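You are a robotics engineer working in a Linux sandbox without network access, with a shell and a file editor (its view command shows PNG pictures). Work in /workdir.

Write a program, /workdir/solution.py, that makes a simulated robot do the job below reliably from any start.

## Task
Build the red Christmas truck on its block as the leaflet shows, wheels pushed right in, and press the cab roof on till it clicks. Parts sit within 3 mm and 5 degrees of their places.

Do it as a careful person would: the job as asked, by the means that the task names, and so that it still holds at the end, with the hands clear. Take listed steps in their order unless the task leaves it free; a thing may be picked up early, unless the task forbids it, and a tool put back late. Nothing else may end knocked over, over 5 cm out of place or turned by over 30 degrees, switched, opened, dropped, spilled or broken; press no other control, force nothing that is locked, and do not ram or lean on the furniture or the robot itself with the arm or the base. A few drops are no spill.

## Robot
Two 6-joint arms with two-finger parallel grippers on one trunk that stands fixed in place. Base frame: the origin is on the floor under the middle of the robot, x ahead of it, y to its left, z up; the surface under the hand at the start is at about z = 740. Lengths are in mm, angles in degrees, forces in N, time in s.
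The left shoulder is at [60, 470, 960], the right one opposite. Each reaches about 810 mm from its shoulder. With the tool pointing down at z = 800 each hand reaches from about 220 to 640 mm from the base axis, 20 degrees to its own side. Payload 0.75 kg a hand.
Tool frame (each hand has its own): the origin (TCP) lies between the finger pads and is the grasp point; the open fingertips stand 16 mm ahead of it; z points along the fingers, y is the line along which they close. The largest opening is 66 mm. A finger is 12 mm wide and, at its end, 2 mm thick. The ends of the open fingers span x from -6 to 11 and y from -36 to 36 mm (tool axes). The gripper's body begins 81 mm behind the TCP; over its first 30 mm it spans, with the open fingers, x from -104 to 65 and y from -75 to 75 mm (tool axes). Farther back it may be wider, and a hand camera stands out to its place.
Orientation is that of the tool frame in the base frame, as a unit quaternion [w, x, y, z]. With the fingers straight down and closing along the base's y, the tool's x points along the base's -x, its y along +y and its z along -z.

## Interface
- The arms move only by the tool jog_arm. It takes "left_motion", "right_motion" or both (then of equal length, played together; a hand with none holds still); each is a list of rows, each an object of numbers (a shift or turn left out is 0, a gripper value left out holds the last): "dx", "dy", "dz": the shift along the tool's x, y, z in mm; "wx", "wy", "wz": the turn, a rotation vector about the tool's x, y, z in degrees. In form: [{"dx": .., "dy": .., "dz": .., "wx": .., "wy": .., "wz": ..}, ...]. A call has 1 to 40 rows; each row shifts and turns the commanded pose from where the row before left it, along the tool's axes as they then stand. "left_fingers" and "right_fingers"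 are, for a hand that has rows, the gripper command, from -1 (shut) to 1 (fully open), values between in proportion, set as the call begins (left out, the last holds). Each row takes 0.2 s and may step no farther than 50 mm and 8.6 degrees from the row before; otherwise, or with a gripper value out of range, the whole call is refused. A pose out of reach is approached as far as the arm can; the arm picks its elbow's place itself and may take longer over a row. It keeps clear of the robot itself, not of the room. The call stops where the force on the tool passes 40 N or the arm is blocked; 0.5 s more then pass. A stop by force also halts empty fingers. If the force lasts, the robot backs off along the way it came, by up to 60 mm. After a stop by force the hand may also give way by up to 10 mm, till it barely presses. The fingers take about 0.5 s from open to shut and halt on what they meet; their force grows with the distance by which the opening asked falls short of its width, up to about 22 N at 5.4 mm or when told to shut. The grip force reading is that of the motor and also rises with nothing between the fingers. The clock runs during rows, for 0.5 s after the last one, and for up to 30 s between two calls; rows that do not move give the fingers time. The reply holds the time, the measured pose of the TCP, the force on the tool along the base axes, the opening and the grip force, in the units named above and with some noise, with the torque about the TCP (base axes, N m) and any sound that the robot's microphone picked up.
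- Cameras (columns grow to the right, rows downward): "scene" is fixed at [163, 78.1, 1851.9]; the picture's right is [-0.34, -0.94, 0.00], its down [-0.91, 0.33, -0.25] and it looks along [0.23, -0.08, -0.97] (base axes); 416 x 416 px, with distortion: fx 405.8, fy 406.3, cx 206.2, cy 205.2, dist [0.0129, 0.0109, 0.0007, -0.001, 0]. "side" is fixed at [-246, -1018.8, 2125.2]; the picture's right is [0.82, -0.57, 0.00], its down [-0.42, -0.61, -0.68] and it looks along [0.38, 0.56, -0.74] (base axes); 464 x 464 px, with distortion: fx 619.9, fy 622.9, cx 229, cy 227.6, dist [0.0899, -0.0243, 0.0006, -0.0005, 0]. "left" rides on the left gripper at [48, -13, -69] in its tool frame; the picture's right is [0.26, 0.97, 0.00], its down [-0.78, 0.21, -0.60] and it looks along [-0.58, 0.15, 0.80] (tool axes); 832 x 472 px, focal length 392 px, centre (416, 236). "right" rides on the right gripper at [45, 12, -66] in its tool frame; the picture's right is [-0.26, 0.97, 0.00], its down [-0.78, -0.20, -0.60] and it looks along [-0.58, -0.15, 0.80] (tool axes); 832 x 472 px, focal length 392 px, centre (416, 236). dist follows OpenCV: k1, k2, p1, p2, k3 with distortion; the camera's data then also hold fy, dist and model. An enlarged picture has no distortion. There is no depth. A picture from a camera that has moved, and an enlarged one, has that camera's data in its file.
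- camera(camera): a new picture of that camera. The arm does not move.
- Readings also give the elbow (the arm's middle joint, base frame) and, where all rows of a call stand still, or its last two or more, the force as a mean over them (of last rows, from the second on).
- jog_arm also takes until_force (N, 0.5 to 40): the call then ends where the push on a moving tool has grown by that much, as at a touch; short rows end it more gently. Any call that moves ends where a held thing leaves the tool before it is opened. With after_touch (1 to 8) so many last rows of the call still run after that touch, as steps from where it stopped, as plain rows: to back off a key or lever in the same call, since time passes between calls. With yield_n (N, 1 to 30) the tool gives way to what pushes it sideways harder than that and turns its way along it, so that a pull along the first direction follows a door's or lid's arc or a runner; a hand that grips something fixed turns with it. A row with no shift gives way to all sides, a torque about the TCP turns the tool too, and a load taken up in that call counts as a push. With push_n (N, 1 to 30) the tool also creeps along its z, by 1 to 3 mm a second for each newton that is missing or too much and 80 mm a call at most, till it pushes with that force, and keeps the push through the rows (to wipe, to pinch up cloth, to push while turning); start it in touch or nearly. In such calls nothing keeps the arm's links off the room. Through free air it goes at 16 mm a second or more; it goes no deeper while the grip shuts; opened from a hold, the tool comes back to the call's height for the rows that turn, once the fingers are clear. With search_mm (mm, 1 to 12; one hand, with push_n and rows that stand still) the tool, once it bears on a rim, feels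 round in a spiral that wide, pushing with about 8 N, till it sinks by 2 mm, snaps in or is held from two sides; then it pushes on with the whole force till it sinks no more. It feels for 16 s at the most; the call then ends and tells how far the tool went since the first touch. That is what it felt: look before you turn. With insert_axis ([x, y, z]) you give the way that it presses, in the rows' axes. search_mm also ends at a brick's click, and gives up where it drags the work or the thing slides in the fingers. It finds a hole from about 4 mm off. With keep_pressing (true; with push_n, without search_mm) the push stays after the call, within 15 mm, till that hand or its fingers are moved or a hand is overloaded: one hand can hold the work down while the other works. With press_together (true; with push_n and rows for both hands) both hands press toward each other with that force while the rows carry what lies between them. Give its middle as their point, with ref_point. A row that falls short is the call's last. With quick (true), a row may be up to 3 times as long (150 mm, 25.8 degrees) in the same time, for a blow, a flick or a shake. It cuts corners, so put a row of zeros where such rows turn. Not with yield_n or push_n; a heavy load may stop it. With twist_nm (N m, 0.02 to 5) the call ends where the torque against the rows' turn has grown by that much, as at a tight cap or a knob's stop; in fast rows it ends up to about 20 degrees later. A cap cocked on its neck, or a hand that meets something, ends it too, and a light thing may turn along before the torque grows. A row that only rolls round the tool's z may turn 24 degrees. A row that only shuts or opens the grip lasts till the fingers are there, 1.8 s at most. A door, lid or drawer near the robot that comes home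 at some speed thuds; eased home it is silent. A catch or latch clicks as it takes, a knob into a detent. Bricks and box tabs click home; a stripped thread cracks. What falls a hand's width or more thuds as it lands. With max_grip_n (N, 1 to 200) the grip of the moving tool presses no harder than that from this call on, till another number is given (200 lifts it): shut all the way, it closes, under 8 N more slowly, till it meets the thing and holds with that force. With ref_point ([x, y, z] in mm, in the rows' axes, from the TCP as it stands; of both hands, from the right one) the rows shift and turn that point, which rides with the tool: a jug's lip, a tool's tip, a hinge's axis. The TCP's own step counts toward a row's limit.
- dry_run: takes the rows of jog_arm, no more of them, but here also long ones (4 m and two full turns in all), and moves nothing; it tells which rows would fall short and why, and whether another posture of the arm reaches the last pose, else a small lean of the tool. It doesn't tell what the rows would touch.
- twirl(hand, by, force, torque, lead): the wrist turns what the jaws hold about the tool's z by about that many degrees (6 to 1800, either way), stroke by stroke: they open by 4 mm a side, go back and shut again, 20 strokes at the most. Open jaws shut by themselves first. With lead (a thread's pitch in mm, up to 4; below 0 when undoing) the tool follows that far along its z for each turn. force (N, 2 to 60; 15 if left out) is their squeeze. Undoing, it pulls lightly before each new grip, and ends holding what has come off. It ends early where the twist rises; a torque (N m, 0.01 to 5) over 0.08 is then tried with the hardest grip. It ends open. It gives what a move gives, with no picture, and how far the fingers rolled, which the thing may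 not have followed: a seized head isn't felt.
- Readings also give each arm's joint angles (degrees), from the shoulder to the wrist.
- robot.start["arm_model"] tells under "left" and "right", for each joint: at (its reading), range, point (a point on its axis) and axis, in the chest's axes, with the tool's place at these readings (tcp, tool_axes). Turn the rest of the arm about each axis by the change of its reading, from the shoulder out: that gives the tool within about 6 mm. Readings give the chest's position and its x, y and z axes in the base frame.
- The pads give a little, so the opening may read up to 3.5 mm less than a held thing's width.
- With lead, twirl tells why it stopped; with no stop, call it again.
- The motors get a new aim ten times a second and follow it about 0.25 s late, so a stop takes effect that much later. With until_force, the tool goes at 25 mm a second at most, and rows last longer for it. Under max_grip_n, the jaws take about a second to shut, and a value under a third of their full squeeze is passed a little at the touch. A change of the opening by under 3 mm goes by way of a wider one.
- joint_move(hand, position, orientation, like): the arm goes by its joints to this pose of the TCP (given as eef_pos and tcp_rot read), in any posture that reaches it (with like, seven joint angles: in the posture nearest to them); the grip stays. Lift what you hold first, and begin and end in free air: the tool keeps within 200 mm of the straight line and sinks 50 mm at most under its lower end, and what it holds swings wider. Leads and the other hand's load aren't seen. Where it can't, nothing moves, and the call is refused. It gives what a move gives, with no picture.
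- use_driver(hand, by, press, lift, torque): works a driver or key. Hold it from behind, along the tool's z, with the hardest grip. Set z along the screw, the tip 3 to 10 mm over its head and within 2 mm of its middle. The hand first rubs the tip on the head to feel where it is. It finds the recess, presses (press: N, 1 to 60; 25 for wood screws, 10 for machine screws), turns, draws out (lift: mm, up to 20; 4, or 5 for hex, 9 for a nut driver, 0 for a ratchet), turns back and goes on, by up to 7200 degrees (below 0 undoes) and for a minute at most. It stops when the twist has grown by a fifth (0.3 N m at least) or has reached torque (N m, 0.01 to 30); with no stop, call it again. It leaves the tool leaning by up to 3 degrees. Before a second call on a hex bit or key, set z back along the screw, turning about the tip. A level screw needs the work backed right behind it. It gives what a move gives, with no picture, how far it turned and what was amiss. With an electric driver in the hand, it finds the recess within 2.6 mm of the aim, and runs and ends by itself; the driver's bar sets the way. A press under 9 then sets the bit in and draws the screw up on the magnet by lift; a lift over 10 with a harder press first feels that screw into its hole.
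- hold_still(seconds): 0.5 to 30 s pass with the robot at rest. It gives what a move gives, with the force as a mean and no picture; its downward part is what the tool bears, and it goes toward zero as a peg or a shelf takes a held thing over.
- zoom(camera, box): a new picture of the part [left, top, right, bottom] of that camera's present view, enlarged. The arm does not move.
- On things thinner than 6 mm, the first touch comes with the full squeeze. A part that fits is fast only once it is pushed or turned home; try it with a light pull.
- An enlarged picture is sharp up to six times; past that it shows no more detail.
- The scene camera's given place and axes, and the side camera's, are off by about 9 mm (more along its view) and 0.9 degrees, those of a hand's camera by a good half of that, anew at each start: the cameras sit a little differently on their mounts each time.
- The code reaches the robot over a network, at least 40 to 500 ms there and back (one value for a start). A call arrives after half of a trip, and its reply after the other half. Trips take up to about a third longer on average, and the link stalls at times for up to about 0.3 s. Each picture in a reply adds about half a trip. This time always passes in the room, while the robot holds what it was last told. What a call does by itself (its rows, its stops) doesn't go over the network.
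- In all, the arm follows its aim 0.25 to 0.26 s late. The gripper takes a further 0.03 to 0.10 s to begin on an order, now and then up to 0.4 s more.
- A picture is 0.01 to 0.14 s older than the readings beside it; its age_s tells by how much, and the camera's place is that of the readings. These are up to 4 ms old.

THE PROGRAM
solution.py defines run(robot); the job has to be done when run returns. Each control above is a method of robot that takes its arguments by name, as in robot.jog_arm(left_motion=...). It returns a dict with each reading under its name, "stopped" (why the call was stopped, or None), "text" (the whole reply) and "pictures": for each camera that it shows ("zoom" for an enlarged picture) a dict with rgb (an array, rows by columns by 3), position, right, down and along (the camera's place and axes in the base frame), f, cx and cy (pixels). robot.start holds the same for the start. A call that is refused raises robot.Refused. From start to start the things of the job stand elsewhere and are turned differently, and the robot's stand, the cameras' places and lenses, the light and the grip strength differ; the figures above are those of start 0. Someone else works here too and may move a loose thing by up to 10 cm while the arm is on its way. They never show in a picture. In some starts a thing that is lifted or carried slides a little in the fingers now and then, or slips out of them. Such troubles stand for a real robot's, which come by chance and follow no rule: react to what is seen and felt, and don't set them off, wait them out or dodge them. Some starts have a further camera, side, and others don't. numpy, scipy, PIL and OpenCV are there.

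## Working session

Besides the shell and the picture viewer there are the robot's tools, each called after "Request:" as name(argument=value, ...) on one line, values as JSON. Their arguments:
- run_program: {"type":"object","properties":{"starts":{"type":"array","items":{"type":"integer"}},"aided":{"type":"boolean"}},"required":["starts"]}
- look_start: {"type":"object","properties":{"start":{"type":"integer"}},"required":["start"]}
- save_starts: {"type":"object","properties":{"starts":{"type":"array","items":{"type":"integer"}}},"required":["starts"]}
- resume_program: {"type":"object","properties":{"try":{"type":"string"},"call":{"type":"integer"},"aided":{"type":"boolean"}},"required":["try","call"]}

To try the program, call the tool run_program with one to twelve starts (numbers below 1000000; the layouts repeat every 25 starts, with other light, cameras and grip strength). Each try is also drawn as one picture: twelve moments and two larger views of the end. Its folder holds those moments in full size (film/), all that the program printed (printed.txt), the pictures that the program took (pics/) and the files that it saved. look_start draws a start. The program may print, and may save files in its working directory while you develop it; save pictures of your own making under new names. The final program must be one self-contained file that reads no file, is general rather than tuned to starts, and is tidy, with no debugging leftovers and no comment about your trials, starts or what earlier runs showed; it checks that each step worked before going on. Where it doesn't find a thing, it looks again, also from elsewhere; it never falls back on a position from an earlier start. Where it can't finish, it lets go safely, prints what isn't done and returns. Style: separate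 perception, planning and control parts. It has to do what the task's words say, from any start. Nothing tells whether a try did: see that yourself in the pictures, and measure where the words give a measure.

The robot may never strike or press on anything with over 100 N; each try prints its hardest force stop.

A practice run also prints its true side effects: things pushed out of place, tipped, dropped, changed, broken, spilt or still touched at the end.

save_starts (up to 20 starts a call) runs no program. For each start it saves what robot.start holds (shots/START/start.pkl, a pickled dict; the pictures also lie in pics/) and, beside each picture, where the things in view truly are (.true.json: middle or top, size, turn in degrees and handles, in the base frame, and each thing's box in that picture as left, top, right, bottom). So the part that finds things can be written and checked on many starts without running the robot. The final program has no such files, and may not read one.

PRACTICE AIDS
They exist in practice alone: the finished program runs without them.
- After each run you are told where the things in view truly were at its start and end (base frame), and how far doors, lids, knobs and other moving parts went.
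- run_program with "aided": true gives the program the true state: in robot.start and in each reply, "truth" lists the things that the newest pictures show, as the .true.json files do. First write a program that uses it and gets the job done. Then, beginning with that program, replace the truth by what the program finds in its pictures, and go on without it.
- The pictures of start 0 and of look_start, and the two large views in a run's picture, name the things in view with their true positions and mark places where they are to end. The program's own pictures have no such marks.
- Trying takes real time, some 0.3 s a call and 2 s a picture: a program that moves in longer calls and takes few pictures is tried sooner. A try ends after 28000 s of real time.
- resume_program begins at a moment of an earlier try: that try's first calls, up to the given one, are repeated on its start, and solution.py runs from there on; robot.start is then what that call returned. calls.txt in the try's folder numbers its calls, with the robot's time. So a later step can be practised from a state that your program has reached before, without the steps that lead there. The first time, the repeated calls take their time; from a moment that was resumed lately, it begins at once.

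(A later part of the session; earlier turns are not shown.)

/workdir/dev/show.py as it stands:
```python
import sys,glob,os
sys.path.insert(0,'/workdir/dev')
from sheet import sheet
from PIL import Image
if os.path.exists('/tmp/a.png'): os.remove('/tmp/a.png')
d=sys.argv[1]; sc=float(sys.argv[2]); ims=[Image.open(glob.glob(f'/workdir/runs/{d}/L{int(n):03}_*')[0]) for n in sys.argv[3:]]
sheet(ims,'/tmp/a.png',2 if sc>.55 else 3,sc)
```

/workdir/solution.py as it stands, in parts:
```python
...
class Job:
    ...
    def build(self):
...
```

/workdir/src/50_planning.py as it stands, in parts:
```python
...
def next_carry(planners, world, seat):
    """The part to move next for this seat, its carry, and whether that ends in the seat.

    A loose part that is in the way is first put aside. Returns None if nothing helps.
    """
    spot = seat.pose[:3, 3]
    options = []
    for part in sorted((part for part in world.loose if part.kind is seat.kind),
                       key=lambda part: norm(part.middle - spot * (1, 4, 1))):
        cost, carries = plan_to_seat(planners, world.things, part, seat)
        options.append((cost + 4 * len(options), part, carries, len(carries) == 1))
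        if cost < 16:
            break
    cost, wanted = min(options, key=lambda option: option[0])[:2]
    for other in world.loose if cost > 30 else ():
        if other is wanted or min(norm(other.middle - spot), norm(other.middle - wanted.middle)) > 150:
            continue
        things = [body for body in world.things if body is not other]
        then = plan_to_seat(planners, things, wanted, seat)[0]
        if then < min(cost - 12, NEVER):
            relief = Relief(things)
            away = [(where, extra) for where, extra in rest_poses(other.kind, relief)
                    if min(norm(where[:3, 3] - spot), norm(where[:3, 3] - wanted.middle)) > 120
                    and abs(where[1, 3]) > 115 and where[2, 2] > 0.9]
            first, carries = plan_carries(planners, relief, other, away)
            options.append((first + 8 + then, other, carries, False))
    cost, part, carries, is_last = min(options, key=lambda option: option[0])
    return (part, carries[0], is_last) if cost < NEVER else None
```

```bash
        entry = self.planner.best_goal(relief, entries(seat))
        if entry is None:
            raise Mishap(f"the {part.name} is held so that it won't go in")
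        inside = seat.depth - seat.misfit(entry)[0]
        entry = inv(seat.pose) @ entry
        across = [X, np.cross(seat.way, X)]

        def tool_at(depth, aside=(0, 0)):
            shift = (depth - inside) * seat.way + np.dot(aside, across)
            return pose(shift) @ seat.pose @ entry @ inv(part.local)

        over = pose(self.planner.way_in(relief, tool_at(-self.HOVER)))
        self.go(over @ tool_at(-self.HOVER))
        arm.heard_click = False
        for aside in self.TRIALS:
            self.watch()
            arm.line(over @ tool_at(-self.HOVER, aside))
            if arm.creep(tool_at(-self.HOVER, aside)):
                self.watch(0.2, 0.5)
                arm.land(tool_at(-self.HOVER, aside), seat.way, apply(part.local, part.kind.guides))
                arm.creep(tool_at(1.5 + (seat.depth if part.kind in PRESS_FORCES else inside), aside))
            world.jostle_truck()
            self.watch(0.8, 2)
            proud, beside, _ = seat.misfit(part.pose)
            if proud < seat.depth - 3 and beside < 4:
                break
            arm.line(pose(-seat.way * np.clip(seat.depth + 5 - proud, 5, None)) @ hand.tool.pose, 5)
        else:
            raise Mishap(f"the {part.name} won't go into its place")
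        if part.kind in PRESS_FORCES:
            arm.push(PRESS_FORCES[part.kind] * seat.way, part.local[:3, 3])
        else:
            arm.relax()
        world.seat_part(seat, part)
        self.let_go(part)
        world.jostle_truck()
        seat.expect_sliding()

    def press(self, seat):
        """Presses a part home with the tips of the shut fingers."""
        hand, arm, part = self.hand, self.arm, seat.part
        button = apply(part.pose, part.kind.button)
        start = self.planner.pointing(self.relief(), self.TIP, button - 7 * seat.way, Z, unit(seat.way - 1.3 * Z), 0)
        if start is None:
            raise Mishap(f"there is no room to press the {seat.name}")
        self.go(pose(15 * Z - 5 * seat.way) @ start, 0)
        self.eyes.look(hand)
        arm.line(start, 6)
        arm.creep(pose((9 + seat.misfit(part.pose)[0]) * seat.way) @ start)
        arm.push(PRESS_FORCES.get(part.kind, 5) * seat.way, self.TIP)
        arm.line(start, 4)
        self.world.jostle_truck()
        seat.expect_sliding()

    def draw_board(self, distance):
        """Draws the board nearer by the fence in front of the truck."""
        hand, arm = self.hand, self.arm
        tools = np.array([tool for tool, _, _ in pinches([FRONT_FENCE], Y, 40, leans=range(-50, -9, 5))])
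        best = self.planner.best_of(self.relief(self.world.board), tools, 40, play=PICK_PLAY)
        if best is None:
            raise Mishap("there is no room to take hold of the board")
        self.go(tools[best] @ pose(-35 * Z), 40 + PICK_PLAY)
        self.eyes.look(hand)
        arm.line(tools[best], 6, free=False)
        arm.grip()
        before = hand.tool.pose
        goal, lead = pose(-distance * X) @ before, 0
        try:
            while abs(hand.opening - 40) < 3 and norm(lead) < 150:
                left = (goal - hand.tool.pose)[:3, 3]
                if left[0] > -2:
                    break
                lead = lead + left * min(1, 14 / norm(left))
                arm.follow(np.linspace(arm.wanted, arm.postures(pose(lead) @ before), 5)[1:], free=False, start=arm.wanted)
            arm.relax()
        finally:
            motion = pose((hand.tool.pose - before)[:3, 3] * (1, 1, 0))
            self.world.shift_board(motion)
        arm.set_fingers(40 + PICK_PLAY)
        arm.line(hand.tool.pose @ pose(-35 * Z), 8)

    def recover(self):
        """After a mishap: puts down what is still held, or else opens and backs away."""
        hand, part = self.hand, self.hand.held
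        if self.is_parked:
            return
        self.world.jostle_truck()
        if part and hand.opening > 2:
            try:
                self.watch(1.5, 6)
                return self.put_down()
            except Mishap as mishap:
                print(f"Then {mishap}.")
        if hand.held:
            self.world.forget(hand.held)
            hand.held = None
        self.arm.set_fingers(min(hand.opening + PICK_PLAY, WIDEST))
EOF
cat > src/70_job.py <<'EOF'


# ======================================================================================
# The job
# ======================================================================================

class Job:
    """Fills the seats in the order of the leaflet, and checks each by sight before going on."""

    STEPS_PER_SEAT = 14
    FARTHEST_TAIL, BOARD_PULL = 560, 41

    def __init__(self, robot):
        self.robot = robot
        self.world = World(robot.start)
        self.eyes = Eyes(robot, self.world)
        self.surveyor = Surveyor(robot, self.world)
        self.workers = left, right = [Worker(robot, self.world, self.eyes, hand) for hand in self.world.hands]
        left.partner, right.partner = right, left
        self.board_drawn = False

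    def get_ready(self):
        self.surveyor.find_board()
        for hand in self.world.hands:
            self.eyes.find_mount(hand, self.robot.start["pictures"][hand.side])
            self.eyes.look(hand)
        self.survey()

    def survey(self):
        for worker in self.workers:
            worker.park()
        self.surveyor.survey()

    def worker_for(self, seat):
        """The arm at work, unless the other one is much nearer to this seat."""
        return min(self.workers, key=lambda worker: 120 * worker.is_parked + norm(
            worker.hand.model.shoulder - seat.pose[:3, 3] * (1, 5 if seat.kind is WHEEL else 1, 1)))

    def sight(self, seat, subject):
        """Looks at a seat, from a second side if need be. Tells whether the subject showed."""
        worker = self.worker_for(seat)
        target = apply(seat.pose, seat.kind.shape.middle)
        inward = unit(-target * (1, 6 if seat.kind is WHEEL else 2, 0))
        return any(worker.view(target, unit(slant * inward - Z), subject) for slant in (0.5, 0.1))

    def check(self, seat):
        """Judges a seated part; presses it if it stands proud, and disowns it if it sits wrong."""
        part, worker = seat.part, self.worker_for(seat)
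        seen = not worker.is_parked and self.eyes.look(worker.hand, part)
        if not (seen and max(part.doubt, self.world.chassis.doubt) < 0.6) and not self.sight(seat, part):
            self.world.forget(part)
            raise Mishap(f"the {seat.name} isn't seen in its place")
        proud, beside, turned = seat.misfit(part.pose)
        is_tight = part.kind in PRESS_FORCES
        is_home = proud < (0.9 if is_tight else 1.3) + 0.3 * seat.presses
        if part.kind is ROOF and seat.presses < 2:
            is_home = any(worker.arm.heard_click for worker in self.workers) and proud < 2
        if is_home and beside < 2.2 and turned < 3.5:
            seat.is_done = True
        elif (part.kind.button and seat.presses < 3 and proud < seat.depth - 1.5 and beside < 4 and turned < 12):
            seat.presses += 1
            worker.press(seat)
        else:
            self.world.unseat(part)
            raise Mishap(f"the {seat.name} doesn't sit right")

    def move_something(self, seat):
        """Makes the next carry towards filling a seat."""
        world = self.world
        if world.needs_survey:
            self.survey()
        if seat.kind is BED_SIDE and not self.board_drawn:
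            self.bring_tail_within_reach()
        step = next_carry([worker.planner for worker in self.workers], world, seat)
        if step is None:
            world.needs_survey = True
            raise Mishap(f"no {seat.kind.name} can be brought to its place")
        part, carry, is_last = step
        worker = self.workers[world.hands.index(carry.hand)]
        if is_last and (world.chassis.doubt > 0.6 or len(carry.hand.model.sightings) < 2):
            worker.view(seat.pose[:3, 3] * (1, 0, 1), -Z, world.chassis)
        worker.pick(part, carry)
        if is_last:
            worker.fit(seat)
        else:
            worker.put_down(carry.goal)

    def bring_tail_within_reach(self):
        worker = min(self.workers, key=lambda worker: norm(worker.hand.model.shoulder))
        if self.world.chassis.shape.high[0] - worker.hand.model.shoulder[0] > self.FARTHEST_TAIL + 10:
            self.board_drawn = True
            worker.draw_board(self.BOARD_PULL)
            for worker in (worker, worker.partner):
                worker.view(90 * worker.hand.sign * Y, -Z, self.world.chassis)
            self.survey()

    def fill(self, seat):
        for _ in range(self.STEPS_PER_SEAT):
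            try:
                if seat.part:
                    self.check(seat)
                else:
                    self.move_something(seat)
            except Mishap as mishap:
                print(f"At the {seat.name}: {mishap}.")
                self.recover()
            if seat.is_done:
                return True
        return False

    def recover(self):
        for worker in self.workers:
            try:
                worker.recover()
            except Mishap as mishap:
                print(f"Then {mishap}.")

    def build(self):
        self.get_ready()
        seats = self.world.seats
        all(self.fill(seat) for seat in seats)
        for worker in self.workers:
            worker.park()
        missing = [seat.name for seat in seats if not seat.is_done]
        print(f"Not done: {', '.join(missing)}." if missing else "The truck is built.")


def run(robot):
    Job(robot).build()
EOF
python - <<'EOF'
p='/workdir/src/28_kinds.py'; s=open(p).read()
s=s.replace('''    def misfit(self, where):''','''    def expect_sliding(self):
        """The part has been let go or pressed, so it may be anywhere between where it was and home."""
        part, (proud, _, turned) = self.part, self.misfit(self.part.pose)
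        part.pose = pose(0.7 * proud * self.way) @ part.pose
        slide = np.r_[self.way @ part.pose[:3, :3], 0, 0, 0] * (0.8 + 0.4 * abs(proud))
        part.spread = part.spread + np.outer(slide, slide)
        part.loosen(0.6, 0.3, 1 + 0.7 * turned, 1)

    def misfit(self, where):''')
s=s.replace('''

class Seat(Frame):''','''PRESS_FORCES = {WHEEL: 6, ROOF: 14}
FRONT_FENCE = (-145.5, 0, 13)


class Seat(Frame):''')
s=s.replace('''        self.is_round = folds > 2
''','''        self.is_round = folds > 2
        self.guides = ([shape.high * axis] if axis is Y else
                       [(0.7 * x, 0.5 * y, shape.low[2]) for x, y, _ in (shape.low, shape.high)])
''')
open(p,'w').write(s)
p='/workdir/src/35_world.py'; s=open(p).read()
s=s.replace('''    def shift_board(self''','''    def forget(self, part):
        self.unseat(part)
        self.parts.remove(part)
        self.needs_survey = True

    def shift_board(self''').replace("        self.parts = []\n","        self.parts = []\n        self.needs_survey = True\n")
open(p,'w').write(s)
EOF
cat > dev/hook.py <<'EOF'
# development logging, appended to the sources
import time as _t, sys as _s, traceback as _tb
_s.path.insert(0,'/workdir/dev')
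np.set_printoptions(precision=1,suppress=True,linewidth=170)
exec('def overlay'+open('/workdir/dev/lib.py').read().split('def overlay')[1].split('def plot')[0])
exec('NAMES'+open('/workdir/dev/plan.py').read().split('NAMES',1)[1].split('if __name__')[0])
_log=open('log.txt','w'); _G={'t':0,'n':0}
def say(*a): print(f"{_G['t']:6.1f}",re.sub(r' +',' ',' '.join(map(str,a))),file=_log,flush=True)
def wrap(cls,name):
    def deco(g):
        f=getattr(cls,name); setattr(cls,name,lambda s,*a,**k:g(f,s,*a,**k))
    return deco
@wrap(Arm,'_take')
def _(f,s,r):
    _G['t']=r['time']; odd=[l for l in r['text'].split('\n') if l and not l.startswith(('time:','left_','right_','chest','left joints allow','right joints allow','stops so far'))]
    if odd: say('  TEXT',odd)
    return f(s,r)
@wrap(Arm,'follow')
def _(f,s,*a,**k):
    f(s,*a,**k)
    if not s.aim_is_known: say('  OFF',s.miss(),s.wanted,s.hand.joints,s.reply[s.hand.side+'_contact_force'])
@wrap(Arm,'creep')
def _(f,s,g):
    r=f(s,g); say('  creep',r,(s.hand.tool.pose-g)[:3,3]); return r
@wrap(Arm,'land')
def _(f,s,g,w,p):
    f(s,g,w,p); say('  land',(apply(s.hand.tool.pose,p)-apply(g,p)).ravel())
@wrap(Arm,'grip')
def _(f,s):
    m=twist_between(s.hand.model.forward(s.wanted),s.hand.tool.pose); f(s); say('  grip',s.hand.opening,m[:3])
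@wrap(Eyes,'look')
def _(f,s,h,sub=None):
    T=sub.local if sub else None; ok=f(s,h,sub); F=s.fit; _G['n']+=1; tag=_s._getframe(2).f_code.co_name; c=s.world.chassis
    cv2.imwrite(f"L{_G['n']:03}_{tag}.jpg",overlay(F.views[0],F.outlines,1)[...,::-1])
    say(f"  L{_G['n']} {tag} b{F.support(s.world.board)[0]:.2f} t{norm(h.model.trim[:3,3]):.1f} c{c.match or 0:.2f}/{c.doubt:.1f}",f'{ok} {sub.match or 0:.2f}/{sub.doubt:.1f} {twist_between(T,sub.local)}' if sub else ''); return ok
@wrap(Seat,'misfit')
def _(f,s,w):
    r=f(s,w); tag=_s._getframe(2).f_code.co_name
    if tag in('check','fit'): say('  misfit',tag,s.name,np.array(r))
    return r
@wrap(Worker,'press')
def _(f,s,seat): say('PRESS',seat.name); return f(s,seat)
@wrap(Mishap,'__init__')
def _(f,s,*a): say('MISHAP',*a); f(s,*a)
_nc=next_carry
def next_carry(pl,w,seat):
    t0=_t.process_time(); r=_nc(pl,w,seat); say('==',seat.name,f'{_t.process_time()-t0:.1f}s',r and f'{r[0].name} {r[0].middle.round()} cost {r[1].cost:.0f} {describe(r[1],seat if r[2] else None)}'); return r
_run=run
def run(robot):
    try: _run(robot)
    except BaseException: say('CRASH',_tb.format_exc()); raise
    finally:
        import resource; say('END cpu',round(_t.process_time()),'MB',resource.getrusage(0).ru_maxrss//1000)
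EOF
cat > dev/truthsurvey.py <<'EOF'
class Surveyor:
    def __init__(s,robot,world): s.robot,s.world=robot,world; s.n=0
    def find_board(s): s.K=fill(s.world,truth_of(int(os.getcwd().split('start')[-1])))
    def survey(s):
        W=s.world; W.needs_survey=False; s.n+=1
        for p in W.loose: p.loosen(1.5,.5,1,2)
        if s.n>1: say('SURVEY')
EOF
cat > dev/build.py <<'EOF'
import sys,glob
s=''.join(open(f).read() for f in sorted(glob.glob('/workdir/src/*.py')))
for a in sys.argv[1:]: s+='\n'+open(f'/workdir/dev/{a}.py').read()
compile(s,'solution.py','exec'); open('/workdir/solution.py','w').write(s)
EOF
python dev/build.py hook truthsurvey; cat > dev/plan3.py <<'EOF'
exec(open('/workdir/dev/plan.py').read().split("if __name__")[0])
for s in map(int,sys.argv[1:]):
    S=pickle.load(open(f'/workdir/shots/{s}/start.pkl','rb')); W=World(S); K=fill(W,truth_of(s)); PL=[Planner(h) for h in W.hands]; print('==',s,K)
    for i,seat in enumerate(W.seats):
        if i==8 and K[0]>500: W.shift_board(pose(-41*X))
        if not [p for p in W.loose if p.kind is seat.kind]: p=Part(seat.kind,seat.pose); W.parts.append(p); W.seat_part(seat,p); continue
        for k in range(5):
            t0=time.time(); r=next_carry(PL,W,seat)
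            if r is None: print(seat.name,'NONE'); p=[p for p in W.loose if p.kind is seat.kind][0]; break
            p,c,last=r
            if c.cost>15 or not last: print(f'{seat.name:17} {p.name} {c.cost:5.1f} {time.time()-t0:.1f}s',describe(c,seat if last else None))
            p.pose=c.goal
            if last: break
        p.pose=seat.pose; W.seat_part(seat,p)
EOF
python dev/plan3.py 7 8 4 10
```

```text
== 7 [525.  50. 749.]
rear right wheel  bed side  17.1 0.3s r w14 tilt21 gaze16 skew5 spare15 at[ 0.  0. 30.]
left bed side     bed side  13.6 0.7s r w14 tilt10 gaze46 skew0 spare32 at[ 0.  0. 30.]
right bed side    bed side  16.8 0.3s l w14 tilt22 gaze23 skew5 spare6 at[ 0.  0. 30.] short7/4
tailgate          tailgate  15.4 0.1s l w6 tilt45 gaze11 skew5 spare4 at[ 0.  0. 39.] short4/0
== 8 [525. -50. 749.]
rear left wheel   wheel  19.4 0.8s l w46 tilt36 gaze26 skew30 spare4 at[-1. -7. -2.] short4/0
left bed side     bed side  21.1 3.4s r w14 tilt15 gaze51 skew0 spare31 at[-38.   0.  26.]
left bed side     bed side  16.7 1.2s r w14 tilt22 gaze23 skew5 spare6 at[ 0.  0. 30.] short7/4
right bed side    bed side   8.5 0.9s l w14 tilt10 gaze27 skew0 spare37 at[-38.   0.  26.]
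right bed side    bed side   7.6 0.7s r w14 tilt40 gaze10 skew0 spare40 at[-38.   0.  26.]
tailgate          tailgate  24.7 1.0s l w6 tilt0 gaze37 skew0 spare41 at[  0. -20.  39.]
tailgate          tailgate  20.7 0.1s r w6 tilt50 gaze15 skew5 spare5 at[ 0.  0. 39.] short7/0
== 4 [525.   0. 749.]
rear left wheel   stake rail  10.9 0.3s l w12 tilt40 gaze7 skew5 spare10 at[42.  0. 25.]
cab               cab   2.5 0.1s r w56 tilt0 gaze37 skew0 spare27 at[ 0.  0. 55.]
tailgate          tailgate  28.7 0.6s l w6 tilt47 gaze10 skew5 spare3 at[ 0.  0. 39.] short7/8
left stake rail   stake rail  17.0 1.1s l w6 tilt40 gaze10 skew0 spare17 at[ 0.  0. 24.] short4/0
== 10 [475. -50. 749.]
rear right wheel  bed side   1.0 1.7s r w14 tilt10 gaze46 skew0 spare33 at[ 0.  0. 30.]
left bed side     bed side  21.2 1.4s r w14 tilt21 gaze23 skew0 spare9 at[ 0.  0. 30.] short7/8
right bed side    bed side  11.9 1.0s l w14 tilt35 gaze9 skew0 spare24 at[ 0.  0. 30.]
right bed side    bed side   6.3 0.6s r w14 tilt25 gaze14 skew0 spare32 at[-50.   0.  26.]
tailgate          tailgate  18.2 0.5s l w6 tilt0 gaze37 skew0 spare39 at[  0. -20.  39.]
front tree        tree   8.1 0.2s l w33 tilt30 gaze10 skew0 spare24 at[ 2. -0. 46.]
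```

```bash
cd /workdir && sed -i 's/options.append((cost + 4 \* len(options), part/options.append((cost + 12 * len(options), part/' src/50_planning.py && python dev/build.py hook truthsurvey
```

```text
(no output)
```

Request:
run_program(starts=[1,8,10], aided=true)

```text
start 1: the program crashed; ended at 0 s after 0 calls; force stops 0; side effects: none; picture: runs/018_start1/film.png
truly, at the start (base frame, mm): truck wheel middle [312.0, 100.0, 771.0], turned 89.0 degrees; truck wheel middle [427.0, 83.0, 771.0], turned 114.0 degrees; bed side middle [546.0, 68.0, 766.0], turned -58.0 degrees; stake rail middle [525.0, 145.0, 775.0], turned 0.0 degrees; little fir tree middle [642.0, 243.0, 790.0], turned 95.0 degrees; truck wheel middle [290.0, -174.0, 771.0], turned 0.0 degrees; truck wheel middle [397.0, -195.0, 771.0], turned 116.0 degrees; bed side middle [500.0, -180.0, 766.0], turned 0.0 degrees; stake rail middle [597.0, -372.0, 762.0], turned 167.0 degrees; little fir tree middle [469.0, -296.0, 799.0], turned -169.0 degrees; truck hood middle [294.0, 203.0, 768.0], turned -164.0 degrees; truck cab middle [380.0, -290.0, 789.0], turned 0.0 degrees; radiator grille middle [400.0, 195.0, 773.0], turned 0.0 degrees; tailgate middle [470.0, 210.0, 773.0], turned 0.0 degrees; cab roof middle [290.0, -335.0, 756.0], turned -91.0 degrees; truck chassis middle [422.0, -50.0, 781.0], turned 0.0 degrees
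truly, at the end (base frame, mm): truck wheel middle [312.0, 100.0, 771.0], turned 89.0 degrees; truck wheel middle [427.0, 83.0, 771.0], turned 114.0 degrees; bed side middle [546.0, 68.0, 766.0], turned -58.0 degrees; stake rail middle [525.0, 145.0, 775.0], turned 0.0 degrees; little fir tree middle [642.0, 243.0, 790.0], turned 95.0 degrees; truck wheel middle [290.0, -174.0, 771.0], turned 0.0 degrees; truck wheel middle [397.0, -195.0, 771.0], turned 116.0 degrees; bed side middle [500.0, -180.0, 766.0], turned 0.0 degrees; stake rail middle [597.0, -372.0, 762.0], turned 167.0 degrees; little fir tree middle [469.0, -296.0, 799.0], turned -169.0 degrees; truck hood middle [294.0, 203.0, 768.0], turned -164.0 degrees; truck cab middle [380.0, -290.0, 789.0], turned 0.0 degrees; radiator grille middle [400.0, 195.0, 773.0], turned 0.0 degrees; tailgate middle [470.0, 210.0, 773.0], turned 0.0 degrees; cab roof middle [290.0, -335.0, 756.0], turned -91.0 degrees; truck chassis middle [422.0, -50.0, 781.0], turned 0.0 degrees
Traceback (most recent call last):
  File "solution.py", line 2220, in run
    try: _run(robot)
         ~~~~^^^^^^^
  File "solution.py", line 2169, in run
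    Job(robot).build()
    ~~~~~~~~~~~~~~~~^^
  File "solution.py", line 2159, in build
    self.get_ready()
    ~~~~~~~~~~~~~~^^
  File "solution.py", line 2063, in get_ready
    self.surveyor.find_board()
    ~~~~~~~~~~~~~~~~~~~~~~~~^^
  File "solution.py", line 2227, in find_board
    def find_board(s): s.K=fill(s.world,truth_of(int(os.getcwd().split('start')[-1])))
                                        ~~~~~~~~^^^^^^^^^^^^^^^^^^^^^^^^^^^^^^^^^^^^^
  File "<string>", line 4, in truth_of
NameError: name 'glob' is not defined. Did you forget to import 'glob'?

start 8: the program crashed; ended at 0 s after 0 calls; force stops 0; side effects: none; picture: runs/018_start8/film.png
truly, at the start (base frame, mm): truck wheel middle [390.0, 74.0, 771.0], turned -180.0 degrees; truck wheel middle [461.0, 41.0, 771.0], turned -88.0 degrees; bed side middle [578.0, 92.0, 766.0], turned -13.0 degrees; stake rail middle [625.0, 145.0, 775.0], turned 0.0 degrees; little fir tree middle [459.0, 112.0, 799.0], turned 108.0 degrees; truck wheel middle [365.0, -180.0, 771.0], turned -150.0 degrees; truck wheel middle [487.0, -154.0, 771.0], turned -67.0 degrees; bed side middle [658.0, -182.0, 766.0], turned -26.0 degrees; stake rail middle [726.0, -371.0, 762.0], turned -109.0 degrees; little fir tree middle [604.0, -313.0, 799.0], turned 142.0 degrees; truck hood middle [389.0, 230.0, 768.0], turned 106.0 degrees; truck cab middle [514.0, -331.0, 789.0], turned -56.0 degrees; radiator grille middle [500.0, 195.0, 773.0], turned 0.0 degrees; tailgate middle [570.0, 210.0, 773.0], turned 0.0 degrees; cab roof middle [390.0, -290.0, 756.0], turned 0.0 degrees; truck chassis middle [522.0, -50.0, 781.0], turned 0.0 degrees
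truly, at the end (base frame, mm): truck wheel middle [390.0, 74.0, 771.0], turned -180.0 degrees; truck wheel middle [461.0, 41.0, 771.0], turned -88.0 degrees; bed side middle [578.0, 92.0, 766.0], turned -13.0 degrees; stake rail middle [625.0, 145.0, 775.0], turned 0.0 degrees; little fir tree middle [459.0, 112.0, 799.0], turned 108.0 degrees; truck wheel middle [365.0, -180.0, 771.0], turned -150.0 degrees; truck wheel middle [487.0, -154.0, 771.0], turned -67.0 degrees; bed side middle [658.0, -182.0, 766.0], turned -26.0 degrees; stake rail middle [726.0, -371.0, 762.0], turned -109.0 degrees; little fir tree middle [604.0, -313.0, 799.0], turned 142.0 degrees; truck hood middle [389.0, 230.0, 768.0], turned 106.0 degrees; truck cab middle [514.0, -331.0, 789.0], turned -56.0 degrees; radiator grille middle [500.0, 195.0, 773.0], turned 0.0 degrees; tailgate middle [570.0, 210.0, 773.0], turned 0.0 degrees; cab roof middle [390.0, -290.0, 756.0], turned 0.0 degrees; truck chassis middle [522.0, -50.0, 781.0], turned 0.0 degrees
Traceback (most recent call last):
  File "solution.py", line 2220, in run
    try: _run(robot)
         ~~~~^^^^^^^
  File "solution.py", line 2169, in run
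    Job(robot).build()
    ~~~~~~~~~~~~~~~~^^
  File "solution.py", line 2159, in build
    self.get_ready()
    ~~~~~~~~~~~~~~^^
  File "solution.py", line 2063, in get_ready
    self.surveyor.find_board()
    ~~~~~~~~~~~~~~~~~~~~~~~~^^
  File "solution.py", line 2227, in find_board
    def find_board(s): s.K=fill(s.world,truth_of(int(os.getcwd().split('start')[-1])))
                                        ~~~~~~~~^^^^^^^^^^^^^^^^^^^^^^^^^^^^^^^^^^^^^
  File "<string>", line 4, in truth_of
NameError: name 'glob' is not defined. Did you forget to import 'glob'?

start 10: the program crashed; ended at 0 s after 0 calls; force stops 0; side effects: none; picture: runs/018_start10/film.png
truly, at the start (base frame, mm): truck wheel middle [340.0, 74.0, 771.0], turned 180.0 degrees; truck wheel middle [471.0, 67.0, 771.0], turned -104.0 degrees; bed side middle [606.0, 53.0, 766.0], turned 168.0 degrees; stake rail middle [609.0, 111.0, 771.0], turned -174.0 degrees; little fir tree middle [662.0, 248.0, 790.0], turned 150.0 degrees; truck wheel middle [340.0, -174.0, 771.0], turned 0.0 degrees; truck wheel middle [420.0, -174.0, 771.0], turned 0.0 degrees; bed side middle [536.0, -164.0, 766.0], turned -27.0 degrees; stake rail middle [372.0, -371.0, 762.0], turned -177.0 degrees; little fir tree middle [636.0, -197.0, 799.0], turned -81.0 degrees; truck hood middle [361.0, 236.0, 768.0], turned 139.0 degrees; truck cab middle [448.0, -271.0, 789.0], turned 88.0 degrees; radiator grille middle [450.0, 195.0, 773.0], turned 0.0 degrees; tailgate middle [520.0, 210.0, 773.0], turned 0.0 degrees; cab roof middle [320.0, -271.0, 756.0], turned -12.0 degrees; truck chassis middle [472.0, -50.0, 781.0], turned 0.0 degrees
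truly, at the end (base frame, mm): truck wheel middle [340.0, 74.0, 771.0], turned 180.0 degrees; truck wheel middle [471.0, 67.0, 771.0], turned -104.0 degrees; bed side middle [606.0, 53.0, 766.0], turned 168.0 degrees; stake rail middle [609.0, 111.0, 771.0], turned -174.0 degrees; little fir tree middle [662.0, 248.0, 790.0], turned 150.0 degrees; truck wheel middle [340.0, -174.0, 771.0], turned 0.0 degrees; truck wheel middle [420.0, -174.0, 771.0], turned 0.0 degrees; bed side middle [536.0, -164.0, 766.0], turned -27.0 degrees; stake rail middle [372.0, -371.0, 762.0], turned -177.0 degrees; little fir tree middle [636.0, -197.0, 799.0], turned -81.0 degrees; truck hood middle [361.0, 236.0, 768.0], turned 139.0 degrees; truck cab middle [448.0, -271.0, 789.0], turned 88.0 degrees; radiator grille middle [450.0, 195.0, 773.0], turned 0.0 degrees; tailgate middle [520.0, 210.0, 773.0], turned 0.0 degrees; cab roof middle [320.0, -271.0, 756.0], turned -12.0 degrees; truck chassis middle [472.0, -50.0, 781.0], turned 0.0 degrees
Traceback (most recent call last):
  File "solution.py", line 2220, in run
    try: _run(robot)
         ~~~~^^^^^^^
  File "solution.py", line 2169, in run
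    Job(robot).build()
    ~~~~~~~~~~~~~~~~^^
  File "solution.py", line 2159, in build
    self.get_ready()
    ~~~~~~~~~~~~~~^^
  File "solution.py", line 2063, in get_ready
    self.surveyor.find_board()
    ~~~~~~~~~~~~~~~~~~~~~~~~^^
  File "solution.py", line 2227, in find_board
    def find_board(s): s.K=fill(s.world,truth_of(int(os.getcwd().split('start')[-1])))
                                        ~~~~~~~~^^^^^^^^^^^^^^^^^^^^^^^^^^^^^^^^^^^^^
  File "<string>", line 4, in truth_of
NameError: name 'glob' is not defined. Did you forget to import 'glob'?
```

```bash
cd /workdir && wc -l src/*.py dev/*.py && cat dev/hook.py dev/truthsurvey.py dev/build.py
```

```text
   214 src/10_geometry.py
   196 src/20_solids.py
   105 src/25_kit.py
    28 src/26_bench.py
   156 src/28_kinds.py
   259 src/30_vision.py
   222 src/35_world.py
    79 src/42_eyes.py
   399 src/50_planning.py
   166 src/60_control.py
   216 src/65_skills.py
   129 src/70_job.py
     4 dev/build.py
    24 dev/cal.py
    73 dev/dims.py
    41 dev/e1.py
    53 dev/hook.py
    32 dev/lib.py
    28 dev/plan.py
    21 dev/plan2.py
    14 dev/plan3.py
     9 dev/sheet.py
     7 dev/show.py
    16 dev/t5.py
    14 dev/t6.py
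     7 dev/truthsurvey.py
    53 dev/x0.py
  2565 total
# development logging, appended to the sources
import time as _t, sys as _s, traceback as _tb
_s.path.insert(0,'/workdir/dev')
np.set_printoptions(precision=1,suppress=True,linewidth=170)
exec('def overlay'+open('/workdir/dev/lib.py').read().split('def overlay')[1].split('def plot')[0])
exec('NAMES'+open('/workdir/dev/plan.py').read().split('NAMES',1)[1].split('if __name__')[0])
_log=open('log.txt','w'); _G={'t':0,'n':0}
def say(*a): print(f"{_G['t']:6.1f}",re.sub(r' +',' ',' '.join(map(str,a))),file=_log,flush=True)
def wrap(cls,name):
    def deco(g):
        f=getattr(cls,name); setattr(cls,name,lambda s,*a,**k:g(f,s,*a,**k))
    return deco
@wrap(Arm,'_take')
def _(f,s,r):
    _G['t']=r['time']; odd=[l for l in r['text'].split('\n') if l and not l.startswith(('time:','left_','right_','chest','left joints allow','right joints allow','stops so far'))]
    if odd: say('  TEXT',odd)
    return f(s,r)
@wrap(Arm,'follow')
def _(f,s,*a,**k):
    f(s,*a,**k)
    if not s.aim_is_known: say('  OFF',s.miss(),s.wanted,s.hand.joints,s.reply[s.hand.side+'_contact_force'])
@wrap(Arm,'creep')
def _(f,s,g):
    r=f(s,g); say('  creep',r,(s.hand.tool.pose-g)[:3,3]); return r
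@wrap(Arm,'land')
def _(f,s,g,w,p):
    f(s,g,w,p); say('  land',(apply(s.hand.tool.pose,p)-apply(g,p)).ravel())
@wrap(Arm,'grip')
def _(f,s):
    m=twist_between(s.hand.model.forward(s.wanted),s.hand.tool.pose); f(s); say('  grip',s.hand.opening,m[:3])
@wrap(Eyes,'look')
def _(f,s,h,sub=None):
    T=sub.local if sub else None; ok=f(s,h,sub); F=s.fit; _G['n']+=1; tag=_s._getframe(2).f_code.co_name; c=s.world.chassis
    cv2.imwrite(f"L{_G['n']:03}_{tag}.jpg",overlay(F.views[0],F.outlines,1)[...,::-1])
    say(f"  L{_G['n']} {tag} b{F.support(s.world.board)[0]:.2f} t{norm(h.model.trim[:3,3]):.1f} c{c.match or 0:.2f}/{c.doubt:.1f}",f'{ok} {sub.match or 0:.2f}/{sub.doubt:.1f} {twist_between(T,sub.local)}' if sub else ''); return ok
@wrap(Seat,'misfit')
def _(f,s,w):
    r=f(s,w); tag=_s._getframe(2).f_code.co_name
    if tag in('check','fit'): say('  misfit',tag,s.name,np.array(r))
    return r
@wrap(Worker,'press')
def _(f,s,seat): say('PRESS',seat.name); return f(s,seat)
@wrap(Mishap,'__init__')
def _(f,s,*a): say('MISHAP',*a); f(s,*a)
_nc=next_carry
def next_carry(pl,w,seat):
    t0=_t.process_time(); r=_nc(pl,w,seat); say('==',seat.name,f'{_t.process_time()-t0:.1f}s',r and f'{r[0].name} {r[0].middle.round()} cost {r[1].cost:.0f} {describe(r[1],seat if r[2] else None)}'); return r
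_run=run
def run(robot):
    try: _run(robot)
    except BaseException: say('CRASH',_tb.format_exc()); raise
    finally:
        import resource; say('END cpu',round(_t.process_time()),'MB',resource.getrusage(0).ru_maxrss//1000)
class Surveyor:
    def __init__(s,robot,world): s.robot,s.world=robot,world; s.n=0
    def find_board(s): s.K=fill(s.world,truth_of(int(os.getcwd().split('start')[-1])))
    def survey(s):
        W=s.world; W.needs_survey=False; s.n+=1
        for p in W.loose: p.loosen(1.5,.5,1,2)
        if s.n>1: say('SURVEY')
import sys,glob
s=''.join(open(f).read() for f in sorted(glob.glob('/workdir/src/*.py')))
for a in sys.argv[1:]: s+='\n'+open(f'/workdir/dev/{a}.py').read()
compile(s,'solution.py','exec'); open('/workdir/solution.py','w').write(s)
```

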